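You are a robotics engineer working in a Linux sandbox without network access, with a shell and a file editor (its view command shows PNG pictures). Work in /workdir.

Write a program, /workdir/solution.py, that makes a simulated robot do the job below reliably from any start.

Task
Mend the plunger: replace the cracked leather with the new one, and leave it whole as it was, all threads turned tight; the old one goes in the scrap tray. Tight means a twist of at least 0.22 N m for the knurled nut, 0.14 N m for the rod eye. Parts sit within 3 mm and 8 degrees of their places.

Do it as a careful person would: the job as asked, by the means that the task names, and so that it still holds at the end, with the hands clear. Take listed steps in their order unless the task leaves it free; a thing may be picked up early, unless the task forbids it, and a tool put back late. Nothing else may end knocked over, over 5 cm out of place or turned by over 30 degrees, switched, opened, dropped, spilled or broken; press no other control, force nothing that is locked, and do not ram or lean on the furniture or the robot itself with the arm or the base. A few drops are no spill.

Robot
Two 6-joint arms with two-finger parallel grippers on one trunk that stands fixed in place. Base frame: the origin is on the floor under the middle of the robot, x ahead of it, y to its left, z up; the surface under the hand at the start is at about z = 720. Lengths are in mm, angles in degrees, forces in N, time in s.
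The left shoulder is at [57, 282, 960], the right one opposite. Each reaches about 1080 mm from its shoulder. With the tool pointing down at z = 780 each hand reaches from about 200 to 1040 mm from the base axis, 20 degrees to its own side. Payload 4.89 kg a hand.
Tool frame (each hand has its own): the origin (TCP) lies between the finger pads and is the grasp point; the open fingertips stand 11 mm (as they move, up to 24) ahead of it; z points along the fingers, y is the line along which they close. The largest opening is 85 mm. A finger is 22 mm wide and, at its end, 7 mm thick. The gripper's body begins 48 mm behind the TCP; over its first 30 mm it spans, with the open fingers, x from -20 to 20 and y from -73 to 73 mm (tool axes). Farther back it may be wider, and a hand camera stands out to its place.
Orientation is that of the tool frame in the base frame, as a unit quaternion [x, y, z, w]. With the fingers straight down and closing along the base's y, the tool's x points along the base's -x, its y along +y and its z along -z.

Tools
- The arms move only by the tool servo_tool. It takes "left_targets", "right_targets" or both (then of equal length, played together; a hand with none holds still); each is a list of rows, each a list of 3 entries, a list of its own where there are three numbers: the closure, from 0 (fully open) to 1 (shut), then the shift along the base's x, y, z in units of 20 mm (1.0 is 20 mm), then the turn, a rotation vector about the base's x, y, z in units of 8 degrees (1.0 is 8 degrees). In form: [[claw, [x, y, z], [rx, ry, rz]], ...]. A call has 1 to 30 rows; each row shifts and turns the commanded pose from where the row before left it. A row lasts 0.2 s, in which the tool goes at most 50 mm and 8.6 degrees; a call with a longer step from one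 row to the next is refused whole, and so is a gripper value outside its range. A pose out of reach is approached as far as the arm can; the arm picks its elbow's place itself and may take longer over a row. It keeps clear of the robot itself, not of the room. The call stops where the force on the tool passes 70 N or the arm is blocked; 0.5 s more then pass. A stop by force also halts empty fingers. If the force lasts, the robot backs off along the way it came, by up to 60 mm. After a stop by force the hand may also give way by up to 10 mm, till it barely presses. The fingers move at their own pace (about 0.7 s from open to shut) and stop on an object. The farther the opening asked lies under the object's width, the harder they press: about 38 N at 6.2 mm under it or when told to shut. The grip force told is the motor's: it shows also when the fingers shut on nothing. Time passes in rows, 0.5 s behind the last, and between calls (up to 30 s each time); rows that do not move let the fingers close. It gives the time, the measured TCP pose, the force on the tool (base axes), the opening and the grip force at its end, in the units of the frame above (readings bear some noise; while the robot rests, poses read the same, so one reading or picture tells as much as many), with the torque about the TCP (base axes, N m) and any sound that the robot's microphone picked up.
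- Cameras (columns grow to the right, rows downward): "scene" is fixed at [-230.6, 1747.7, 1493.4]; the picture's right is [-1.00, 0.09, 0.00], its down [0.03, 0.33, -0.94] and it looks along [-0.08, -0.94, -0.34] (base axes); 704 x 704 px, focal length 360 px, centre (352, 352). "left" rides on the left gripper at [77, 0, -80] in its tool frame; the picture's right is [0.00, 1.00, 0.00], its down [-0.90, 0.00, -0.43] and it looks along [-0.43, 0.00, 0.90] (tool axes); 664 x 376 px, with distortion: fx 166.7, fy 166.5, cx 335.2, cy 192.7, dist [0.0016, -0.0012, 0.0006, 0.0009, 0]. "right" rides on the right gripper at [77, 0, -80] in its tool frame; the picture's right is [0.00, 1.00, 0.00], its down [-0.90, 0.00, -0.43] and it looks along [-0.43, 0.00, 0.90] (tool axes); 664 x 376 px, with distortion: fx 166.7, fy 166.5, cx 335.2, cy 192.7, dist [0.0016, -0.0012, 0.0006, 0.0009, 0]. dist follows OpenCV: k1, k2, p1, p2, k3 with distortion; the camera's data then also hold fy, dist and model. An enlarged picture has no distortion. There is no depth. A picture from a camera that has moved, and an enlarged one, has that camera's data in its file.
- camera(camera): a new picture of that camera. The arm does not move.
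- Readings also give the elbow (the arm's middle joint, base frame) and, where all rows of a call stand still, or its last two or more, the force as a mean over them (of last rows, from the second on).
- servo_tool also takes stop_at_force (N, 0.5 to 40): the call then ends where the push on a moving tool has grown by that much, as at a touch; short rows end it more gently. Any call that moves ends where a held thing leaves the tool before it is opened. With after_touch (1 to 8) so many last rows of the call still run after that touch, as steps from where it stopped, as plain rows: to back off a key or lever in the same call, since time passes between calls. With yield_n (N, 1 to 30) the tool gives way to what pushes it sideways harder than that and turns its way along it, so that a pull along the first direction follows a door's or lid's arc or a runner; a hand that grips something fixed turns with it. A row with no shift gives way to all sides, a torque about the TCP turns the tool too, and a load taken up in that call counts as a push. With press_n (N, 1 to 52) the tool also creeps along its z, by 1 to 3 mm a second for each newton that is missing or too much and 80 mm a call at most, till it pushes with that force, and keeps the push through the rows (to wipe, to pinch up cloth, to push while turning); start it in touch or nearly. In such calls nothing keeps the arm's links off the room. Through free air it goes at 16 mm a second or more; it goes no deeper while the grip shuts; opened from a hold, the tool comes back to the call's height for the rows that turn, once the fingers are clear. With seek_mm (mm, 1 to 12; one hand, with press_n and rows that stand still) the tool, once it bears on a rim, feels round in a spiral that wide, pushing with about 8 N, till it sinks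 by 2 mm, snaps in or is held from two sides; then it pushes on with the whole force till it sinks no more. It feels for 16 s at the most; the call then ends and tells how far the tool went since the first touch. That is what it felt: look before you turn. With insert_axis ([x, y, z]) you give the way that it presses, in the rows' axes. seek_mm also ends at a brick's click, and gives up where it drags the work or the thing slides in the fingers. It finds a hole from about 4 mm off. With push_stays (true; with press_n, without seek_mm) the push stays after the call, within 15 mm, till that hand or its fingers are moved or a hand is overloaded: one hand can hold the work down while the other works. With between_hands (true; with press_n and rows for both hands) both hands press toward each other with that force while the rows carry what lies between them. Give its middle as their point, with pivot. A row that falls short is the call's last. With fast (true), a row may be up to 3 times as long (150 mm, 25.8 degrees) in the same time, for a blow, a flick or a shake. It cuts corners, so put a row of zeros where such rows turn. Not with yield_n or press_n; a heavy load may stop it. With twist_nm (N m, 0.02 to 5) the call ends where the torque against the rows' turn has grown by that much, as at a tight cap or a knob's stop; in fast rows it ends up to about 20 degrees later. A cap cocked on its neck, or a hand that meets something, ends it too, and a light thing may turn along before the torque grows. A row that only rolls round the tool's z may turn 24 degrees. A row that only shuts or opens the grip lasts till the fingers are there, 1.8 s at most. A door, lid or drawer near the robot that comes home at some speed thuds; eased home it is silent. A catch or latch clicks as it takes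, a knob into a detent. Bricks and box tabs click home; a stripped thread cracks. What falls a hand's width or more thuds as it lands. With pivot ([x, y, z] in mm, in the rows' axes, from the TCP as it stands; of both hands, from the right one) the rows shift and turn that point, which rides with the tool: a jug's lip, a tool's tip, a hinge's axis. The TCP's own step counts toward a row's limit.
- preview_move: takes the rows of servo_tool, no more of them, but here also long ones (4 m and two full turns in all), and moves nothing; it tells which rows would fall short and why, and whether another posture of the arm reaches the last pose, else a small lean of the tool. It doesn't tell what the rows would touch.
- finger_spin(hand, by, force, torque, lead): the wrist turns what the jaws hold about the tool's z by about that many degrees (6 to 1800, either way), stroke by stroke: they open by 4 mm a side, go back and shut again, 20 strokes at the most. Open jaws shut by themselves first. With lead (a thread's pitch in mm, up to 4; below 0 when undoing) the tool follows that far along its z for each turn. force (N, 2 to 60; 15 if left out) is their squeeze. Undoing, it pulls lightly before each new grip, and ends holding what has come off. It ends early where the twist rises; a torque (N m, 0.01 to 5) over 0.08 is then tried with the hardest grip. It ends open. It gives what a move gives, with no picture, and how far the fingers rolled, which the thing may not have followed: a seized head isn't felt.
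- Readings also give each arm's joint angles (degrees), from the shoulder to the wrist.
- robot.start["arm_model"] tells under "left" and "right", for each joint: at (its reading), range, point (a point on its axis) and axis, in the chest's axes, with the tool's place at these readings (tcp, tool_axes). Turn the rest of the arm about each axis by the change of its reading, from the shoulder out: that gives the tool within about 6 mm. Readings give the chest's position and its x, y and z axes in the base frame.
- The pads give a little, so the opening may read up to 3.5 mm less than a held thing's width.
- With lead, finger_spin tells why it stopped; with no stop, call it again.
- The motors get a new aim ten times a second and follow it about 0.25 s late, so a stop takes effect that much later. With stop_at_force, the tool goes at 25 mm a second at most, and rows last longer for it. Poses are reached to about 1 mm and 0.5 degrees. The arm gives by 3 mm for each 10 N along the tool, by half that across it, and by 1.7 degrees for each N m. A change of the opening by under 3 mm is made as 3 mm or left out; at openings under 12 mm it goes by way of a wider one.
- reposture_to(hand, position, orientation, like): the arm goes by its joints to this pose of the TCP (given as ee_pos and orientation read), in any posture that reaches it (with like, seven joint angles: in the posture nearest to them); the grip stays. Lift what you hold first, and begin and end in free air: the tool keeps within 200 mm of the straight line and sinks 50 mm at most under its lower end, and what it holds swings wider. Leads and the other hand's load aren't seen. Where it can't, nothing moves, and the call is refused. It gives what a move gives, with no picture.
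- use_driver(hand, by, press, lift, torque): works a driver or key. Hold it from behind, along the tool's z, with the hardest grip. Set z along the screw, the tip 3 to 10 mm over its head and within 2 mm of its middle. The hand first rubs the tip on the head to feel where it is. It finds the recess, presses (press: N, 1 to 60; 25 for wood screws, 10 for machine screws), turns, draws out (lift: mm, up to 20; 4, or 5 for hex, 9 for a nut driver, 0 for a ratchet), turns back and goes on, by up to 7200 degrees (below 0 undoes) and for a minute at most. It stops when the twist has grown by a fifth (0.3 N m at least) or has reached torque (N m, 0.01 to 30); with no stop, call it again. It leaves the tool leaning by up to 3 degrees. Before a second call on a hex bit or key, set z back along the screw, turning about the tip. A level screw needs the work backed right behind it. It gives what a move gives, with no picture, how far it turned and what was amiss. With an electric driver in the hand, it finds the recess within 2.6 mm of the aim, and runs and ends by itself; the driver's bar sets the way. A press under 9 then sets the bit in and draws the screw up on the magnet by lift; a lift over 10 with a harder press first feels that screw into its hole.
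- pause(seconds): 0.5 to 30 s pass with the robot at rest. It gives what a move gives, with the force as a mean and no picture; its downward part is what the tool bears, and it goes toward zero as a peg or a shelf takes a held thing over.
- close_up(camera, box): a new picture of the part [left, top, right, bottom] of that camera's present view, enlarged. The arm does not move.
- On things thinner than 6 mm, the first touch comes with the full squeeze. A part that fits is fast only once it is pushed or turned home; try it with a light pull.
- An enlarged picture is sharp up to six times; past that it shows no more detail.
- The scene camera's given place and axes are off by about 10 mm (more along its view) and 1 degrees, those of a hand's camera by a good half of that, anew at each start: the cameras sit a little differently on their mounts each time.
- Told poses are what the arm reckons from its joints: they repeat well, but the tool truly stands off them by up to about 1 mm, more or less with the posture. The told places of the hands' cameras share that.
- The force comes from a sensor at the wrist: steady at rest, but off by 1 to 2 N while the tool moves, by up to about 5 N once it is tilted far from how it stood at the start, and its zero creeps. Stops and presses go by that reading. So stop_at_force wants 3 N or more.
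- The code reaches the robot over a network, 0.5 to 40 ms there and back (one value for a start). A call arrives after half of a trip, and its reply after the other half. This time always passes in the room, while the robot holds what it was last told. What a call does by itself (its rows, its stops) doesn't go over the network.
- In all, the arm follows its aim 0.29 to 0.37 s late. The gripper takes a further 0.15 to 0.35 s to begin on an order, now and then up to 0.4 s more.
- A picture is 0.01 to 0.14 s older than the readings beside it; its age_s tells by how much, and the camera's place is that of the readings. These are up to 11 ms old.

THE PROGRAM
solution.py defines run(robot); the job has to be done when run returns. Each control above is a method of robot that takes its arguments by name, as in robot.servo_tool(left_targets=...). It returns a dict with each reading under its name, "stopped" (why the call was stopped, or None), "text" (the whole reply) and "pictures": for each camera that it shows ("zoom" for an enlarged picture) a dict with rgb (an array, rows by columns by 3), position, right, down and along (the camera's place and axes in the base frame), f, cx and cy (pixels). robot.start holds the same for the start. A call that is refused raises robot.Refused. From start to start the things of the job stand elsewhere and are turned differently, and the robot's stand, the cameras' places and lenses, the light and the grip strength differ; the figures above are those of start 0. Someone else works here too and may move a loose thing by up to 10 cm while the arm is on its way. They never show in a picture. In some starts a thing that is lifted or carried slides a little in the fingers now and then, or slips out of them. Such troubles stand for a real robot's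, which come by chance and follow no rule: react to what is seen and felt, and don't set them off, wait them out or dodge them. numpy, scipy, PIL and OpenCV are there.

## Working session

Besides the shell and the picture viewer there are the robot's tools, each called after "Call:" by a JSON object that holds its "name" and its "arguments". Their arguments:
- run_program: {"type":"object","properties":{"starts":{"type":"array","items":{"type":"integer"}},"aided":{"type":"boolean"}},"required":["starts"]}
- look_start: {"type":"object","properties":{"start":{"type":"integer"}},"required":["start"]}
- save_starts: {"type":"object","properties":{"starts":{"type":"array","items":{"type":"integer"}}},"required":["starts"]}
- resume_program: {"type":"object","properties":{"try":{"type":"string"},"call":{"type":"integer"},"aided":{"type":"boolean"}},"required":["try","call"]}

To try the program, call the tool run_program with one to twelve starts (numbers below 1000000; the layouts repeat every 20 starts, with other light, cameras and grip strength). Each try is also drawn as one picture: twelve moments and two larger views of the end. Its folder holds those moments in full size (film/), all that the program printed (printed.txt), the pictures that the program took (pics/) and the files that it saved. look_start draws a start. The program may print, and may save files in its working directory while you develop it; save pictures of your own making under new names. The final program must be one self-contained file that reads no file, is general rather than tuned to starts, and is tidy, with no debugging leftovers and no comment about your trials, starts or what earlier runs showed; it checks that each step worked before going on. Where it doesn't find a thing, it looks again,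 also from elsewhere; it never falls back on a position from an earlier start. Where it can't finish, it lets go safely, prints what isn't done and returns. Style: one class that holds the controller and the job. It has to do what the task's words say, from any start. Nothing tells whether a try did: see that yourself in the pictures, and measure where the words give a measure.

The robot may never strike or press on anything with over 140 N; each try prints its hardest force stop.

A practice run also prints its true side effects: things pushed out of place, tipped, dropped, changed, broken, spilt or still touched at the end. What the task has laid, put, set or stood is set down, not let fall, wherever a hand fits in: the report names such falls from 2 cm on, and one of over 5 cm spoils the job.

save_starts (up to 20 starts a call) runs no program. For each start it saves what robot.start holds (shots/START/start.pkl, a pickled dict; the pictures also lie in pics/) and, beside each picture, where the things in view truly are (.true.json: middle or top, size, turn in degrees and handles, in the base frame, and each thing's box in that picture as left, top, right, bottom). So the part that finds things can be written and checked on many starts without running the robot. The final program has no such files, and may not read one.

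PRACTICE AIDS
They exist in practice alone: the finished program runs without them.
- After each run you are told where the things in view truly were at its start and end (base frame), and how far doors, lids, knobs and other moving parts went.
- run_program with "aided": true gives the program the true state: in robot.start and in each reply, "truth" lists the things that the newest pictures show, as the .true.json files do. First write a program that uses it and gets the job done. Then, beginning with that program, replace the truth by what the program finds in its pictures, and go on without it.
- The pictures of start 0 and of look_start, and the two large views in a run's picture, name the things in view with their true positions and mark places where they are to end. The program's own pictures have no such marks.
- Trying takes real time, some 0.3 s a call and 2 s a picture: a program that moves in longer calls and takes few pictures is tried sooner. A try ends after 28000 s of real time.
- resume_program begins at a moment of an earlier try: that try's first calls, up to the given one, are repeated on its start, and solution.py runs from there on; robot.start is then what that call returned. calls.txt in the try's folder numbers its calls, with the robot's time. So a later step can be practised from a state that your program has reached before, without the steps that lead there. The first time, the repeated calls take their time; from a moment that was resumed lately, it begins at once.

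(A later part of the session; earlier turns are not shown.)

```bash
cd /workdir && sed -n '481,$p' dev/p3_job.py
```

```text
        near_rod = apart(place, self.things[STAND].place) < 50
        return self.bench + (KINDS[STAND].height + 10 if near_rod else KINDS[EYE].height)

    def destination(self, name, goal):
        """Where the foot of a part first comes to rest."""
        if goal == ROD:
            return self.things[STAND].place + UP * (KINDS[name].seat + THREAD_TURNS * KINDS[name].pitch)
        return self.things[TRAY].place + 4 * UP if goal == TRAY else self.free_spot(name)

    @staticmethod
    def releases(hold, tilt, spot, bearings):
        """Poses that rest a held part squarely on a spot, at about this tilt."""
        axis = frames(np.array([0, 0, 0, 0, tilt])) @ hold.axes[:, 2]
        if abs(axis[1]) < 0.3:
            tilt -= off_multiple(np.degrees(np.arctan2(axis[0], axis[2])), 90)
        axes = frames(np.array([0, 0, 0, 0, tilt]))
        level = body(hold.name, axes @ hold.place, axes @ hold.axes)
        foot = np.r_[middle(level)[:2], lowest(level)]
        return np.array([[*(spot - turn(UP, bearing) @ foot), bearing, tilt] for bearing in bearings])

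    def best_release(self, arm, hold, tilt, goal, spot, bearing):
        """The best pose in which to set a held part down, and its cost. One left lying needs room to be stood up."""
        bearings, screwed = np.arange(-240, 241, 15), goal == ROD and hold.kind.pitch
        if screwed and hold.kind.period:
            ring = heading(frames(np.array([0, 0, 0, 0, tilt])) @ hold.axes[:, 0])
            bearings = self.ring_heading - ring + np.arange(-540, 541, hold.kind.period)
        poses = self.releases(hold, tilt, spot, bearings)
        top = poses[:, 2] + self.clear_height(spot) + 15 - spot[2]
        costs = np.max([self.descent(arm, poses + [0, 0, 3, -turned, 0], top, hold.width, hold.name)
                        for turned in ((0, 90) if screwed else (0,))], axis=0)
        costs += 0.0006 * np.abs(bearings - bearing)
        axes = frames(poses) @ hold.axes[:, 2]
        if abs(axes[0, 2]) < 0.5:
            next_grips = np.array([[*(spot + 30 * UP), heading(axis), 58] for axis in axes])
            costs += np.minimum(self.crowding(arm, next_grips, hold.width, hold.width + JAW_PLAY, hold.name), 1)
        return costs.min(), poses[costs.argmin()]

    @staticmethod
    def grips(thing, screwed):
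        """Yield ways to move a part: the moves still to come, bearings, and the tilts to take and to leave it at."""
        part, axis, lean = thing.kind, thing.axes[:, 2], slant(thing.axes)
        if abs(off_multiple(lean, 180)) < 12:
            bearings = heading(thing.axes[:, 0]) + 90 + np.arange(-540, 541, part.period or 15)
            for tilt in TILTS[:1 if screwed else 7]:
                overturned = part.sided and lean > 90
                yield overturned * (1 + (tilt == 0)), bearings, tilt, tilt - overturned * 90 * np.sign(tilt)
            return
        for tilt, side, last_lean in product(TILTS, (1, -1), (0, 90, 180)):
            to_come = last_lean // 90 if part.sided else last_lean == 90
            yield to_come, heading(side * axis) + np.array([-360, 0, 360]), tilt, tilt + side * (last_lean - lean)
        for tilt, skew in product(TILTS[:5], (30, 60, 90, 120, 150)):
            yield 1.3 + 0.3 * (skew != 90), heading(axis) + skew + np.arange(-540, 541, 180), tilt, tilt

    def plan(self, name, goal):
        """The best arm and grip with which to take a part to its goal, or None."""
        thing, spot, best = self.things[name], self.destination(name, goal), SimpleNamespace(cost=BLOCKED)
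        unscrewing = bool(thing.kind.pitch and self.around_rod(thing))
        grips = sorted(self.grips(thing, unscrewing or thing.kind.pitch and goal == ROD), key=lambda grip: grip[0])
        for (to_come, bearings, tilt, end), arm in product(grips, self.arms):
            cost = 3 * to_come + 0.004 * max(abs(tilt), abs(end)) + 0.6 * (arm is not self.arm)
            if cost > best.cost or not min(TILTS) <= end <= max(TILTS) or to_come and goal == ROD:
                continue
            bearings = bearings[np.abs(bearings) < 250]
            poses, widths = map(np.array, zip(*(self.grasp(thing, bearing, tilt) for bearing in bearings)))
            costs = cost + self.descent(arm, poses, self.hover_height(thing) + 20, widths.max(), name)
            costs += 0.0006 * np.abs(bearings - self.pose()[3] * (arm is self.arm)) + 0.001 * bearings * unscrewing
            k = costs.argmin()
            if costs[k] < best.cost and 8 < widths[k] < 70:
                hold = self.in_tool(thing, poses[k, :3], frames(poses[k]), widths[k])
                cost = costs[k] + self.best_release(arm, hold, end, goal, spot, bearings[k])[0]
                if cost < best.cost:
                    best = SimpleNamespace(cost=cost, arm=arm, bearing=bearings[k], tilt=tilt, end=end)
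        return best if best.cost < BLOCKED else None

    # ------------------------------------------------------------ threads

    def comes_free(self):
        """Pull lightly at the held part; tell whether it follows."""
        self.send([[0, 0, 4, 0, 0, 0]] + [np.zeros(6)] * 3)
        free = self.load()[2] > -3.5
        if not free:
            self.send([[0, 0, -4, 0, 0, 0]])
        return free

    def regrip(self, way, turns, slack):
        """Let go of a part that is this many turns up its thread, roll back and grip it again.

        The jaws may meet the eye's ring up to slack degrees askew and turn it on; that is given.
        """
        thing, width = self.things[self.hold.name], self.hold.width
        part, back, gained = thing.kind, self.room(-way), 0.0
        if part.period:
            whole = (back + slack) // part.period * part.period
            back, gained = min(back, whole), max(whole - back, 0)
        goal = self.pose()[3] - way * back
        thing.place = self.things[STAND].place + UP * (part.seat + part.pitch * np.clip(turns, 0, THREAD_TURNS))
        thing.axes = turn(UP, goal + 90 if part.period else 0)
        self.open_to(max(width + JAW_PLAY, 42))
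        self.roll(goal - self.pose()[3])
        self.glide(self.grasp(thing, goal, 0)[0] + [0, 0, 1.5 * (way < 0), 0, 0])
        self.grip(thing, width)
        return gained

    def unscrew(self):
        """Turn the held part up its thread till it comes free."""
        thing = self.things[self.hold.name]
        turns = (thing.place[2] - self.bench - thing.kind.seat) / thing.kind.pitch
        self.tight.discard(thing.name)
        for _ in range(2 * THREAD_TURNS):
            stroke = self.room(1)
            if self.roll(stroke, thing.kind.pitch, twist_nm=1.2):
                raise InterruptedError(f"the {thing.name} will not turn")
            turns += stroke / 360
            if turns > THREAD_TURNS - 0.5 and self.comes_free():
                return
            turns += self.regrip(1, turns, 25) / 360
        raise InterruptedError(f"the {thing.name} does not come off its thread")

    def start_thread(self):
        """Press the held part on its thread and turn till a pull shows that it has caught; give the turn."""
        for _ in range(3):
            thing, stroke = self.things[self.hold.name], min(90, self.room(-1))
            self.send([[0, 0, -2.5, 0, 0, 0]])
            pivot = (thing.place - self.read("ee_pos")).tolist()
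            cocked = self.roll(-stroke, thing.kind.pitch, pace=8, pivot=pivot, twist_nm=0.25)
            self.send([[0, 0, 2.5, 0, 0, 0]])
            if not cocked and not self.comes_free():
                return stroke
            if cocked or self.room(-1) < 30:
                break
            self.sink(4, 6)
        raise InterruptedError(f"the {self.hold.name} does not catch on its thread")

    def screw_down(self):
        """Run the held part down its thread and turn it tight."""
        name, part = self.hold.name, self.hold.kind
        left = 360 * THREAD_TURNS - self.start_thread()
        left -= self.regrip(-1, left / 360, 25)
        while left > -540:
            if self.room(-1) < 20:
                left -= self.regrip(-1, left / 360, 25 if left > 90 else 0)
            before = self.pose()[3]
            if left > 60:
                snug = self.roll(-min(self.room(-1), left - 45), part.pitch, twist_nm=0.2)
            else:
                snug = self.roll(-min(self.room(-1), 75), part.pitch, pace=3, twist_nm=0.1)
            tight = snug and self.tighten()
            left -= before - self.pose()[3]
            if tight and left > 270:
                raise InterruptedError(f"the {name} jams before it is home")
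            if tight:
                return self.tight.add(name)
        raise InterruptedError(f"the {name} does not get tight")

    def tighten(self):
        """Turn on in small steps, reading the twist at rest; tell whether the thread is well past tight.

        It ends at the thread's stop, or 30 degrees after it got tight, as the fingers may slide at the stop.
        """
        needed, twists, past_tight = self.hold.kind.twist, [0.0, 0.0], 0
        while self.room(-1) > 2 and len(twists) < 50:
            self.roll(-3 if twists[-1] < needed and not past_tight else -1.5, still=2)
            twists.append(self.load()[5])
            steady = np.median(twists[-3:])
            past_tight += past_tight > 0 or steady > 1.3 * needed
            if past_tight > 20 or twists[-1] > 2.4 * needed and steady > needed:
                return True
            if not past_tight and len(twists) > 6 and max(twists[-4:]) < 0.4 * needed:
                break
        return False

    # ------------------------------------------------------------ taking and putting

    def hover_height(self, thing):
        """The height of the TCP from which the hand comes down on a thing."""
        return max(surface(thing)[:, 2].max(), self.clear_height(thing.place) - 10) + 45

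    def take(self, name, plan):
        """Grip a part, free it from its thread and lift it clear."""
        self.use(plan.arm)
        thing = self.things[name]
        pose, width = self.grasp(thing, plan.bearing, plan.tilt)
        level = self.hover_height(thing)
        self.arm.claw = float(1 - (width + JAW_PLAY) / 85)
        self.travel(np.r_[pose[:2], level, pose[3:]])
        was = middle(thing)
        if self.around_rod(thing):
            self.check_stand()
        else:
            thing = self.best_guess(self.resting(name, was, [thing.axes]), 10, [thing.view])
        if thing is None or apart(middle(thing), was) > 15:
            raise InterruptedError(f"the {name} is not where it was seen")
        self.adopt(thing)
        pose, width = self.grasp(thing, plan.bearing, plan.tilt)
        self.glide(np.r_[pose[:2], level - 8, pose[3:]], exact=True)
        if self.sink(self.pose()[2] - pose[2]):
            raise InterruptedError(f"the fingers met something beside the {name}")
        self.grip(thing, width)
        if self.around_rod(thing) and thing.kind.pitch:
            self.unscrew()
        self.lift()

    def lift(self):
        """Raise the held part off the rod, or off what it rests on."""
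        thing = self.things[self.hold.name]
        self.rise(self.clear_height(thing.place) - lowest(thing) if self.around_rod(thing) else 12)

    def put(self, goal, tilt):
        """Carry the held part to its goal, lower it till it rests, screw it down if need be and let go."""
        name = self.hold.name
        spot = self.destination(name, goal)
        crowded, pose = self.best_release(self.arm, self.hold, tilt, goal, spot, self.pose()[3])
        if crowded >= BLOCKED:
            raise InterruptedError(f"there is no room to set the {name} down")
        above = np.array([0, 0, self.clear_height(spot) + 15 - spot[2], 0, 0])
        self.travel(pose + above)
        if goal == ROD:
            self.check_stand()
        elif goal == TRAY:
            self.check_tray()
        spot = spot if goal == BENCH else self.destination(name, goal)
        pose = self.releases(self.hold, tilt, spot, [pose[3]])[0]
        if apart(pose, self.pose()) > 15:
            self.travel(pose + above)
        self.glide(pose + above - [0, 0, 4, 0, 0], exact=True)
        self.lower(spot, goal == ROD)
        if goal == ROD and KINDS[name].pitch:
            self.screw_down()
        self.release()

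    def lower(self, spot, on_rod):
        """Lower the held part till it rests at a spot's height."""
        thing = self.things[self.hold.name]
        tip = self.bench + KINDS[STAND].height - 3 if on_rod else np.inf
        for _ in range(6):
            if not self.sink(lowest(thing) - spot[2], 12, tight_at=lowest(thing) - tip):
                continue
            if lowest(thing) < spot[2] + 12:
                return
            if not on_rod:
                self.taken = np.vstack([self.taken, spot])
                break
            if not self.ease_past(2 if lowest(thing) > tip - 3 else 1):
                self.arm.rod = None
                break
        raise InterruptedError(f"the {thing.name} does not go down to its place")

    def ease_past(self, rings):
        """Where the held part catches on the rod, push a little harder, then all round; tell whether it got by."""
        caught = self.pose()
        shifts = [1.5 * ring * turn(UP, bearing)[:, 0] for ring in range(1, rings + 1)
                  for bearing in np.arange(0, 360, 60 / ring)]
        for shift in [np.zeros(3), *shifts]:
            self.send([np.r_[caught[:3] + shift + 2.5 * UP - self.pose()[:3], 0, 0, 0]])
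            self.sink(0, 11, force=8)
            if self.pose()[2] < caught[2] - 4:
                return True
        return False

    def release(self):
        """Open the fingers and draw the hand up clear."""
        thing = self.things[self.hold.name]
        self.open_to(self.hold.width + JAW_PLAY)
        self.rise(self.hover_height(thing) - self.pose()[2])

    def let_go(self):
        """After trouble: set down what is still held, and bring the open hand up clear."""
        if not self.hold:
            self.open_to(max(self.read("opening"), 42))
            return self.rise(self.clear_height(self.pose()) + 45 - self.pose()[2])
        thing = self.things[self.hold.name]
        if thing.kind.pitch and self.around_rod(thing) and not self.comes_free():
            return self.release()
        try:
            self.lift()
            self.put(BENCH, self.pose()[4])
        finally:
            if self.hold:
                self.sink(lowest(thing) - self.bench, 10)
                self.release()

    def is_at(self, thing, goal):
        if goal == ROD:
            seated = self.around_rod(thing) and thing.place[2] < self.bench + thing.kind.seat + 1
            return seated and (thing.name in self.tight or not thing.kind.pitch)
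        if goal == TRAY:
            return self.lies_on(TRAY, middle(thing)) and lowest(thing) < self.bench + 10
        return slant(thing.axes) < 12 and apart(thing.place, self.things[STAND].place) > 100

    def persist(self, step, *arguments):
        """Repeat a step till it tells that its aim is reached."""
        for arm in self.arms:
            arm.troubles = []
        for _ in range(10):
            try:
                if step(*arguments):
                    return
            except (InterruptedError, self.robot.Refused) as trouble:
                print(f"Trying again: {trouble}.")
                self.arm.troubles.append(self.pose())
                try:
                    self.let_go()
                except (InterruptedError, self.robot.Refused) as trouble:
                    print(f"Then {trouble}.")
        raise RuntimeError("it has been tried too often")

    def bring(self, name, goal):
        """Look where a part is; tell whether that is its goal, and if not, move it there or toward it."""
        self.use(self.arm)
        self.find(name)
        thing = self.things[name]
        if self.is_at(thing, goal):
            return True
        if name == EYE and self.ring_heading is None:
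            self.ring_heading = heading(thing.axes[:, 0])
        if goal == TRAY:
            self.find(TRAY)
        for _ in chain([None], self.viewpoints(name)):
            self.overview()
            for aim in (goal, BENCH) if slant(thing.axes) < 12 or goal == TRAY else (BENCH,):
                plan = self.plan(name, aim)
                if plan:
                    self.take(name, plan)
                    self.put(aim, plan.end)
                    return False
        raise RuntimeError(f"no hand can get at the {name}")

    # ------------------------------------------------------------ the whole

    def survey(self):
        """Rest one arm, and find the plunger, the tray and the new leather."""
        self.arm = self.arms[1]
        self.travel(REST[self.arm.side])
        self.find(STAND)
        stand = self.things[STAND]
        for name in (OLD, *ABOVE_LEATHER):
            self.things[name] = body(name, stand.place + UP * KINDS[name].seat, stand.axes)
        self.calibrate()
        self.look_at(stand.place, 68, 440, 0)
        self.find(TRAY)
        self.find(NEW)
        return True

    def mend(self):
        steps = [(name, BENCH) for name in reversed(ABOVE_LEATHER)] + [(OLD, TRAY)]
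        steps += [(name, ROD) for name in (NEW, *ABOVE_LEATHER)] + [(OLD, TRAY)]
        try:
            self.persist(self.survey)
            while steps:
                self.persist(self.bring, *steps[0])
                steps.pop(0)
            print("The plunger is mended, and the old leather lies in the scrap tray.")
        except RuntimeError as reason:
            print(f"Giving up: {reason}. Not done:", "; ".join(f"{name} to the {goal}" for name, goal in steps))
        try:
            self.travel(REST[self.arm.side])
        except (InterruptedError, self.robot.Refused) as trouble:
            print(f"The hand stays where it is: {trouble}.")


def run(robot):
    PlungerJob(robot).mend()
```

```bash
cd /workdir && cat dev/t12.py; python3 dev/t12.py 014; cat dev/hooks.py; cat dev/build.py
```

```text
import glob,re,collections,numpy as np,sys
D=collections.defaultdict(list)
for f in sorted(glob.glob('runs/%s*/log.txt'%sys.argv[1])):
    for l in open(f):
        m=re.search(r'guess (.*) #\d+ n (\d+) score \[([\d.]+).*colour ([\d.]+) (err \[([^]]*)\]|at).* (OK|REJECTED)',l)
        if m:
            e=np.linalg.norm(eval('['+m[6]+']')) if m[6] else 0
            D[m[1]].append((float(m[3]),e,int(m[2]),f[5:-8],float(m[4])))
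for k,v in D.items():
    s=np.array([x[0] for x in v if x[1]<5 and x[0]>.3])
    print(k,len(v),'right:',np.percentile(s,[0,5,25,50,100]).round(2),'wrong>0.42:',[(x[0],round(x[1]),x[3]) for x in v if x[1]>=5 and x[0]>.42])
plunger stand 202 right: [0.32 0.63 0.69 0.72 0.8 ] wrong>0.42: [(0.63, 12, '014_start11'), (0.43, 338, '014_start12')]
scrap tray 28 right: [0.33 0.59 0.65 0.66 0.81] wrong>0.42: [(0.48, 9, '014_start14'), (0.53, 16, '014_start14'), (0.47, 18, '014_start14')]
new leather 48 right: [0.58 0.59 0.69 0.72 0.8 ] wrong>0.42: [(0.46, 39, '014_start11'), (0.56, 359, '014_start14'), (0.54, 63, '014_start14')]
rod eye 37 right: [0.71 0.74 0.78 0.8  0.84] wrong>0.42: []
valve weight 37 right: [0.64 0.66 0.81 0.84 0.9 ] wrong>0.42: []
valve disc 37 right: [0.6  0.69 0.8  0.86 0.91] wrong>0.42: []
knurled nut 39 right: [0.64 0.73 0.81 0.82 0.87] wrong>0.42: []
follower ring 42 right: [0.62 0.65 0.7  0.73 0.83] wrong>0.42: []
cracked leather 23 right: [0.52 0.72 0.74 0.77 0.81] wrong>0.42: []
import sys as _sys, time as _time, traceback as _tb
from PIL import Image as _Image
_fit = fit
_LOG = open("log.txt", "w", buffering=1)
_JOB = None
def _f(v, n=1): return np.round(np.array(v, float), n).tolist()
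def log(*a): print("%6.1f" % (_JOB.state.get("t", 0) if _JOB else 0), *a, file=_LOG)
def _overlay(view, group, others, name):
    im = np.clip(np.exp(view.log) - 12, 0, 255).astype(np.uint8)
    try:
        for x, y in project(view, visible_edges(view, group, others)[0]).round().astype(int): im[y, x] = (0, 255, 255)
    except Exception: pass
    im[view.hidden > 0] //= 2
    _Image.fromarray(im).save(name, quality=85)
def fit(views, group, freedom, reach, others=(), mount_play=np.zeros(6)):
    was = group[0].place.copy()
    r = _fit(views, group, freedom, reach, others, mount_play)
    who = _sys._getframe(1).f_code.co_name
    if who != "match":
        log("  fit", who, group[0].name, round(r, 2), "moved", _f(group[0].place - was), _JOB.err(group[0]), _f(views[0].mount, 4) if who == "calibrate" else "")
        for k, v in enumerate(views): _JOB.n += 1; _overlay(v, group, others, "ov_%03d_%s_%s.jpg" % (_JOB.n, who, group[0].name.split()[-1]))
    return r
class Dev(PlungerJob):
    n = 0; truth = {}; last = None
    def __init__(self, robot):
        global _JOB
        self.state = robot.start; _JOB = self
        super().__init__(robot)
        for name in ("camera", "close_up"):
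            def wrap(call):
                def f(**kw):
                    r = call(**kw); self.keep(r); return r
                return f
            try: setattr(robot, name, wrap(getattr(robot, name)))
            except Exception as e: log("no wrap", e)
    def keep(self, r):
        for t in r.get("truth") or []:
            old, where = self.truth.get(t["name"]), lambda t: np.array(t.get("centre") or t.get("top") or [0, 0, 0])
            if old and t["name"] in (*KINDS, "scrap tin") and t["name"] != self.last and np.linalg.norm(where(t) - where(old)) > 4:
                log("TRUTH MOVED", t["name"], _f(where(old)), "->", _f(where(t)), "tilt", t.get("tilt"))
            if old and t["name"] in (NUT, STAND) and t["name"] != self.last and t["name"] != (self.hold and self.hold.name) and abs(off_multiple(t.get("yaw", 0) - old.get("yaw", 0), 360)) > 1.5:
                log("TRUTH TURNED", t["name"], old.get("yaw"), "->", t.get("yaw"))
            self.truth[t["name"]] = t
        self.last = self.hold and self.hold.name
    def err(self, thing):
        t = self.truth.get(thing.name)
        if not t or "centre" not in t: return "at %s" % _f(thing.place)
        return "err %s slant %.1f/%s" % (_f(middle(thing) - t["centre"]), slant(thing.axes), t.get("tilt"))
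    def send(self, steps, **options):
        who = [_sys._getframe(k).f_code.co_name for k in (2, 1)]; held = self.hold and self.hold.name
        try: return super().send(steps, **options)
        finally:
            self.keep(self.state); s = self.state
            log("    %s>%s" % tuple(who), self.arm.side[0], len(steps), _f(np.sum(steps, 0)), "->", _f(self.pose()), "F", _f(self.load()[:3]), "M", _f(self.load()[3:], 2),
                "op", s[self.arm.side + "_opening"], s[self.arm.side + "_finger_force"], *(["H", self.err(self.things[held]), "yaw", self.truth.get(held, {}).get("yaw")] if held else []), (s["stopped"] or "")[:90], *[v for k, v in s.items() if "sound" in k and v])
    def match(self, views, guess, reach):
        r = super().match(views, guess, reach)
        others = [t for n, t in self.things.items() if n != guess.name]
        self.tried.append((r, guess, views[-1], others, colour_match(views[-1], guess, others, self.arm.wood)))
        return r
    def best_guess(self, guesses, reach, earlier=()):
        self.tried = []; t0 = _time.process_time()
        r = super().best_guess(guesses, reach, earlier)
        if self.tried:
            s, g, v, o, c = max(self.tried, key=lambda x: x[0]); self.n += 1
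            log("  guess", g.name, "#%d" % self.n, "n", len(self.tried), "score", _f(sorted([x[0] for x in self.tried])[::-1][:3], 2), "colour %.2f" % c, self.err(g), "OK" if r else "REJECTED", "cpu %.1f" % (_time.process_time() - t0))
            _overlay(v, [g], o, "ov_%03d_guess_%s.jpg" % (self.n, g.name.split()[-1]))
        else: log("  guess", guesses[0].name, "not in view")
        return r
    def plan(self, name, goal):
        t0 = _time.process_time(); p = super().plan(name, goal)
        log("PLAN", name, goal, p and (p.arm.side, _f([p.cost, p.bearing, p.tilt, p.end], 2)), "cpu %.1f" % (_time.process_time() - t0))
        return p
    def let_go(self):
        log("TROUBLE", _sys.exc_info()[1], [(n, t.get("centre"), t.get("tilt")) for n, t in self.truth.items() if n in str(_sys.exc_info()[1])]); return super().let_go()
    def release(self):
        thing = self.things[self.hold.name]; super().release(); log("RELEASED", thing.name, self.err(thing))
def run(robot):
    job = Dev(robot)
    try: job.mend()
    except Exception: _tb.print_exc(file=_sys.stdout)
    log("END")
import sys
src = ''.join(open(f'/workdir/dev/{f}.py').read() for f in ('p1_geometry', 'p2_vision', 'p3_job'))
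open('/workdir/dev/core.py', 'w').write(src)
for extra in sys.argv[1:]:
    src += '\n\n' + open(f'/workdir/dev/{extra}.py').read()
open('/workdir/solution.py', 'w').write(src)
compile(src, 'solution.py', 'exec')
print(len(src.splitlines()), 'lines')
```

```bash
cd /workdir && ls runs | tail -20; cat dev/exp2.py; cat dev/exp1.py; grep -v '^ *[0-9.]*     ' runs/019_start2/log.txt | tail -60
```

```text
014_start11
014_start12
014_start13
014_start14
014_start5
014_start6
014_start8
014_start9
015_start6
016_start6
017_start15
017_start16
017_start17
018_start14
018_start15
018_start19
019_start14
019_start15
019_start19
019_start2
PARTS = [(NEW, 6)]
def run(robot):
    j = Dev(robot); j.keep(robot.start); rng = np.random.default_rng(int(abs(robot.start["right_ee_pos"][0]) * 10) + 1)
    j.persist(j.survey); S = j.things[STAND].place.copy()
    def truth(name):
        j.keep(robot.camera(camera="scene")); t = j.truth[name]; return _f(np.array(t["centre"]) - S, 0), t["tilt"], t["yaw"]
    for name, count in PARTS:
        home = j.things[name].place.copy()
        try:
            for k in range(count):
                j.find(name)
                for _ in chain([None], j.viewpoints(name)):
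                    j.overview(); plan = j.plan(name, BENCH)
                    if plan: break
                j.take(name, plan)
                thing = j.things[name]; r = rng.uniform(0, 1)
                spot = S + turn(UP, rng.uniform(130, 230))[:, 0] * 110 * r + 170 * UP if name != NEW else S + (home - S) * (0.2 + 0.7 * r) + UP * (190 - 130 * r)
                pose = j.pose(); pose[:3] += spot - thing.place; j.travel(pose)
                j.state = robot.servo_tool(**{j.arm.side + '_targets': [[0.0, (unit(S - home) * 1.2 * (k % 2)).tolist(), [0, 0, 0]]] * 3}) if name == NEW and r > 0.4 else j.state; j.open_to(85); j.keep(robot.pause(seconds=2)); t0 = j.state["t"]
                msg = ("DROP", name, "from", _f(spot - S, 0), "to", *truth(name), "t", t0); log(*msg); print(*msg)
                if j.truth[name]["centre"][2] < 700: print("off the bench"); break
                j.persist(j.bring, name, BENCH)
                print("   ->", *truth(name), "after", round(j.state["t"] - t0), j.err(j.things[name]))
        except (RuntimeError, InterruptedError, AttributeError) as e:
            print("FAILED", repr(e), *truth(name)); log("FAILED", e)
            try: j.let_go()
            except Exception as e: print(e)
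            j.things.pop(name)
    log("END")
class Faulty(Dev):
    """Lets each part go once in mid-carry."""
    chance = 1.0
    def put(self, goal, tilt):
        key = (self.hold.name, goal)
        if not hasattr(self, "done"):
            self.done = set(); self.rng = np.random.default_rng(int(abs(self.robot.start["right_ee_pos"][0]) * 10))
        self.fuse = None
        if key not in self.done and not self.dropped_last(key):
            self.done.add(key)
            if self.rng.random() < self.chance:
                self.fuse = self.rng.uniform(0.15, 0.85) * apart(self.pose(), self.destination(*key)); self.origin = self.pose()
        return super().put(goal, tilt)
    def dropped_last(self, key): return key[1] == BENCH and (key[0], ROD) in self.done or key[1] == BENCH and key[0] == NEW
    def send(self, steps, **options):
        if self.hold and getattr(self, "fuse", None) and not options:
            path = self.pose()[:3] + np.cumsum(np.array(steps)[:, :3], 0); far = np.flatnonzero(apart(path, self.origin) > self.fuse)
            if len(far):
                k, name = far[0], self.hold.name; self.fuse = None
                rows = [[self.arm.claw if i < max(k - 2, 0) else 0.0, (s[:3] / 20).tolist(), (s[3:] / 8).tolist()] for i, s in enumerate(np.array(steps)[:k + 1])]
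                self.state = self.robot.servo_tool(**{self.arm.side + "_targets": rows}); self.arm.claw = 0.0
                thing = self.things[name]; hold = self.hold
                thing.place, thing.axes = self.read("ee_pos") + self.tool_axes() @ hold.place, self.tool_axes() @ hold.axes
                self.hold = None; self.keep(self.robot.pause(seconds=1.5)); self.keep(self.robot.camera(camera="scene")); t = self.truth[name]
                msg = ("DROP", name, "from", _f(middle(thing) - self.things[STAND].place, 0), "to", _f(np.array(t["centre"]) - self.things[STAND].place, 0), "tilt", t.get("tilt"), "t", self.state["t"])
                log(*msg); print(*msg)
                raise InterruptedError(f"the {name} was let go")
        return super().send(steps, **options)
def run(robot):
    job = Faulty(robot)
    try: job.mend()
    except Exception: _tb.print_exc(file=_sys.stdout)
    log("END")
  23.5   fit calibrate plunger stand 0.76 moved [8.0, -4.5, -0.7] err [0.1, 0.5, -0.7] slant 0.0/0 [-1.3669, -1.8129, -0.5138, -0.0122, -0.0092, 0.0015]
  23.5   fit calibrate plunger stand 0.76 moved [0.1, 0.0, -0.0] err [0.2, 0.5, -0.7] slant 0.0/0 [-1.7071, -1.9689, -0.4009, -0.013, -0.0078, 0.0008]
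  23.5   fit calibrate plunger stand 0.76 moved [-0.1, -0.0, 0.0] err [0.1, 0.5, -0.0] slant 0.0/0 [-1.5955, -1.1496, -1.0278, -0.011, -0.0083, 0.0005]
  28.5   guess scrap tray #17 n 9 score [0.62, 0.45, 0.43] colour 0.95 err [0.9, -1.2, 0.5] slant 0.0/0 OK cpu 0.8
  28.5   guess new leather #18 n 34 score [0.72, 0.58, 0.55] colour 0.86 err [0.7, 0.3, 0.0] slant 0.0/0 OK cpu 3.2
  34.9   guess new leather #19 n 36 score [0.66, 0.66, 0.52] colour 0.95 err [0.2, 0.7, 0.0] slant 0.0/0 OK cpu 4.4
  34.9   guess new leather #20 n 2 score [0.77, 0.6] colour 0.94 err [-0.2, 0.7, 0.0] slant 0.0/0 OK cpu 0.2
  34.9 PLAN new leather bench ('right', [0.47, -0.02, -35.0, -35.0]) cpu 1.1
  42.3   guess new leather #21 n 2 score [0.69, 0.59] colour 0.97 err [-0.4, 0.7, 0.0] slant 0.0/0 OK cpu 0.3
  48.8 TRUTH MOVED new leather [691.0, -342.0, 740.0] -> [691.0, -342.0, 751.0] tilt 0
  53.0 DROP new leather from [27.0, -148.0, 110.0] to [28.0, -147.0, 121.0] 0 -73.0 t 53.0
  57.0   guess new leather #22 n 34 score [0.59, 0.54, 0.38] colour 0.92 err [-54.3, -3.7, -111.0] slant 180.0/0 OK cpu 2.6
  57.0   guess new leather #23 n 34 score [0.26, 0.24, 0.23] colour 0.31 err [-136.9, -328.7, -82.0] slant 90.0/0 REJECTED cpu 1.9
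  57.0   guess new leather #24 n 34 score [0.26, 0.26, 0.26] colour 0.15 err [-162.4, -176.4, -82.0] slant 90.0/0 REJECTED cpu 2.3
  57.0   guess new leather #25 n 34 score [0.3, 0.28, 0.26] colour 0.30 err [-86.4, -299.6, -82.0] slant 90.0/0 REJECTED cpu 2.2
  69.2   guess new leather #26 n 36 score [0.56, 0.56, 0.48] colour 0.89 err [-54.7, -3.2, -111.0] slant 180.0/0 OK cpu 4.0
  69.2 PLAN new leather bench ('right', [3.72, 120.01, 48.0, -42.0]) cpu 0.8
  76.4   guess new leather #27 n 2 score [0.53, 0.53] colour 0.90 err [-54.8, -3.2, -111.0] slant 180.0/0 OK cpu 0.3
  83.2 TRUTH MOVED new leather [678.0, -267.0, 841.0] -> [624.0, -271.0, 730.0] tilt 180
  84.4 TRUTH MOVED new leather [624.0, -271.0, 730.0] -> [624.0, -271.0, 741.0] tilt 180
  98.6 RELEASED new leather err [-1.5, -1.3, 1.9] slant 89.9/90
  98.6   guess new leather #28 n 2 score [0.38, 0.0] colour 0.21 err [11.1, -11.9, 11.0] slant 89.9/90 REJECTED cpu 0.1
 102.7   guess new leather #29 n 2 score [0.57, 0.49] colour 0.85 err [-0.3, 0.7, 1.0] slant 89.9/90 OK cpu 0.2
 102.7   guess new leather #30 n 34 score [0.59, 0.5, 0.36] colour 0.90 err [-0.2, 0.8, 1.0] slant 90.0/90 OK cpu 2.9
 102.7   guess new leather #31 n 34 score [0.15, 0.14, 0.14] colour 0.14 err [-28.5, -251.6, 1.0] slant 90.0/90 REJECTED cpu 2.2
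 102.7   guess new leather #32 n 34 score [0.15, 0.14, 0.14] colour 0.19 err [-47.1, -329.9, 1.0] slant 90.0/90 REJECTED cpu 2.0
 113.2   guess new leather #33 n 36 score [0.61, 0.6, 0.47] colour 0.11 err [0.2, 0.8, 1.0] slant 90.0/90 OK cpu 5.5
 113.2 PLAN new leather bench ('right', [0.33, 120.23, 48.0, -42.0]) cpu 0.6
 121.7   guess new leather #34 n 2 score [0.64, 0.51] colour 0.87 err [0.4, 1.0, 1.0] slant 90.0/90 OK cpu 0.3
 130.3 TRUTH MOVED new leather [512.0, -118.0, 748.0] -> [512.0, -118.0, 760.0] tilt 90
 142.9 RELEASED new leather err [0.8, -1.2, 0.8] slant 0.3/0
 142.9   guess new leather #35 n 2 score [0.77, 0.41] colour 0.14 err [0.6, -0.2, 0.0] slant 0.0/0 OK cpu 0.2
 142.9   guess new leather #36 n 2 score [0.76, 0.41] colour 0.11 err [0.6, -0.1, 0.0] slant 0.0/0 OK cpu 0.2
 142.9 PLAN new leather bench ('right', [0.59, 119.41, 0.0, 0.0]) cpu 1.3
 146.5   guess new leather #37 n 2 score [0.74, 0.58] colour 0.91 err [0.5, 0.1, 0.0] slant 0.0/0 OK cpu 0.3
 154.9 TRUTH MOVED new leather [511.0, -118.0, 730.0] -> [511.0, -118.0, 741.0] tilt 0
 162.8 DROP new leather from [35.0, -191.0, 76.0] to [37.0, -181.0, 20.0] 0 107.0 t 162.8
 170.0   guess new leather #38 n 34 score [0.76, 0.59, 0.57] colour 0.93 err [0.9, 0.8, 0.0] slant 0.0/0 OK cpu 3.2
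 176.4   guess new leather #39 n 36 score [0.76, 0.76, 0.63] colour 0.91 err [0.7, 0.9, 0.0] slant 0.0/0 OK cpu 5.3
 176.4   guess new leather #40 n 2 score [0.79, 0.59] colour 0.91 err [0.6, 0.9, 0.0] slant 0.0/0 OK cpu 0.2
 176.4 PLAN new leather bench ('right', [0.47, 90.01, -35.0, -35.0]) cpu 1.4
 184.9   guess new leather #41 n 2 score [0.75, 0.53] colour 0.19 err [0.7, 0.8, 0.0] slant 0.0/0 OK cpu 0.3
 191.4 TRUTH MOVED new leather [688.0, -301.0, 740.0] -> [687.0, -300.0, 751.0] tilt 0
 195.4 DROP new leather from [30.0, -164.0, 98.0] to [12.0, -132.0, 10.0] 0 98.0 t 195.4
 201.9   guess new leather #42 n 34 score [0.78, 0.62, 0.59] colour 0.96 err [-0.3, 0.0, 0.0] slant 0.0/0 OK cpu 2.7
 207.8   guess new leather #43 n 36 score [0.71, 0.7, 0.59] colour 0.94 err [-0.4, 0.3, 0.0] slant 0.0/0 OK cpu 5.5
 207.8   guess new leather #44 n 2 score [0.79, 0.52] colour 0.96 err [-0.4, 0.7, 0.0] slant 0.0/0 OK cpu 0.2
 207.8 PLAN new leather bench None cpu 1.6
 218.4 PLAN new leather bench None cpu 1.4
 221.3 PLAN new leather bench None cpu 1.6
 226.9 PLAN new leather bench None cpu 1.7
 235.3 PLAN new leather bench None cpu 1.9
 241.2 PLAN new leather bench None cpu 1.7
 244.7 PLAN new leather bench None cpu 1.6
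 248.6 PLAN new leather bench None cpu 2.0
 252.3 PLAN new leather bench None cpu 1.5
 256.9 PLAN new leather bench None cpu 1.7
 256.9 FAILED 'NoneType' object has no attribute 'arm'
 256.9 TROUBLE 'NoneType' object has no attribute 'arm' []
 259.5 END
```

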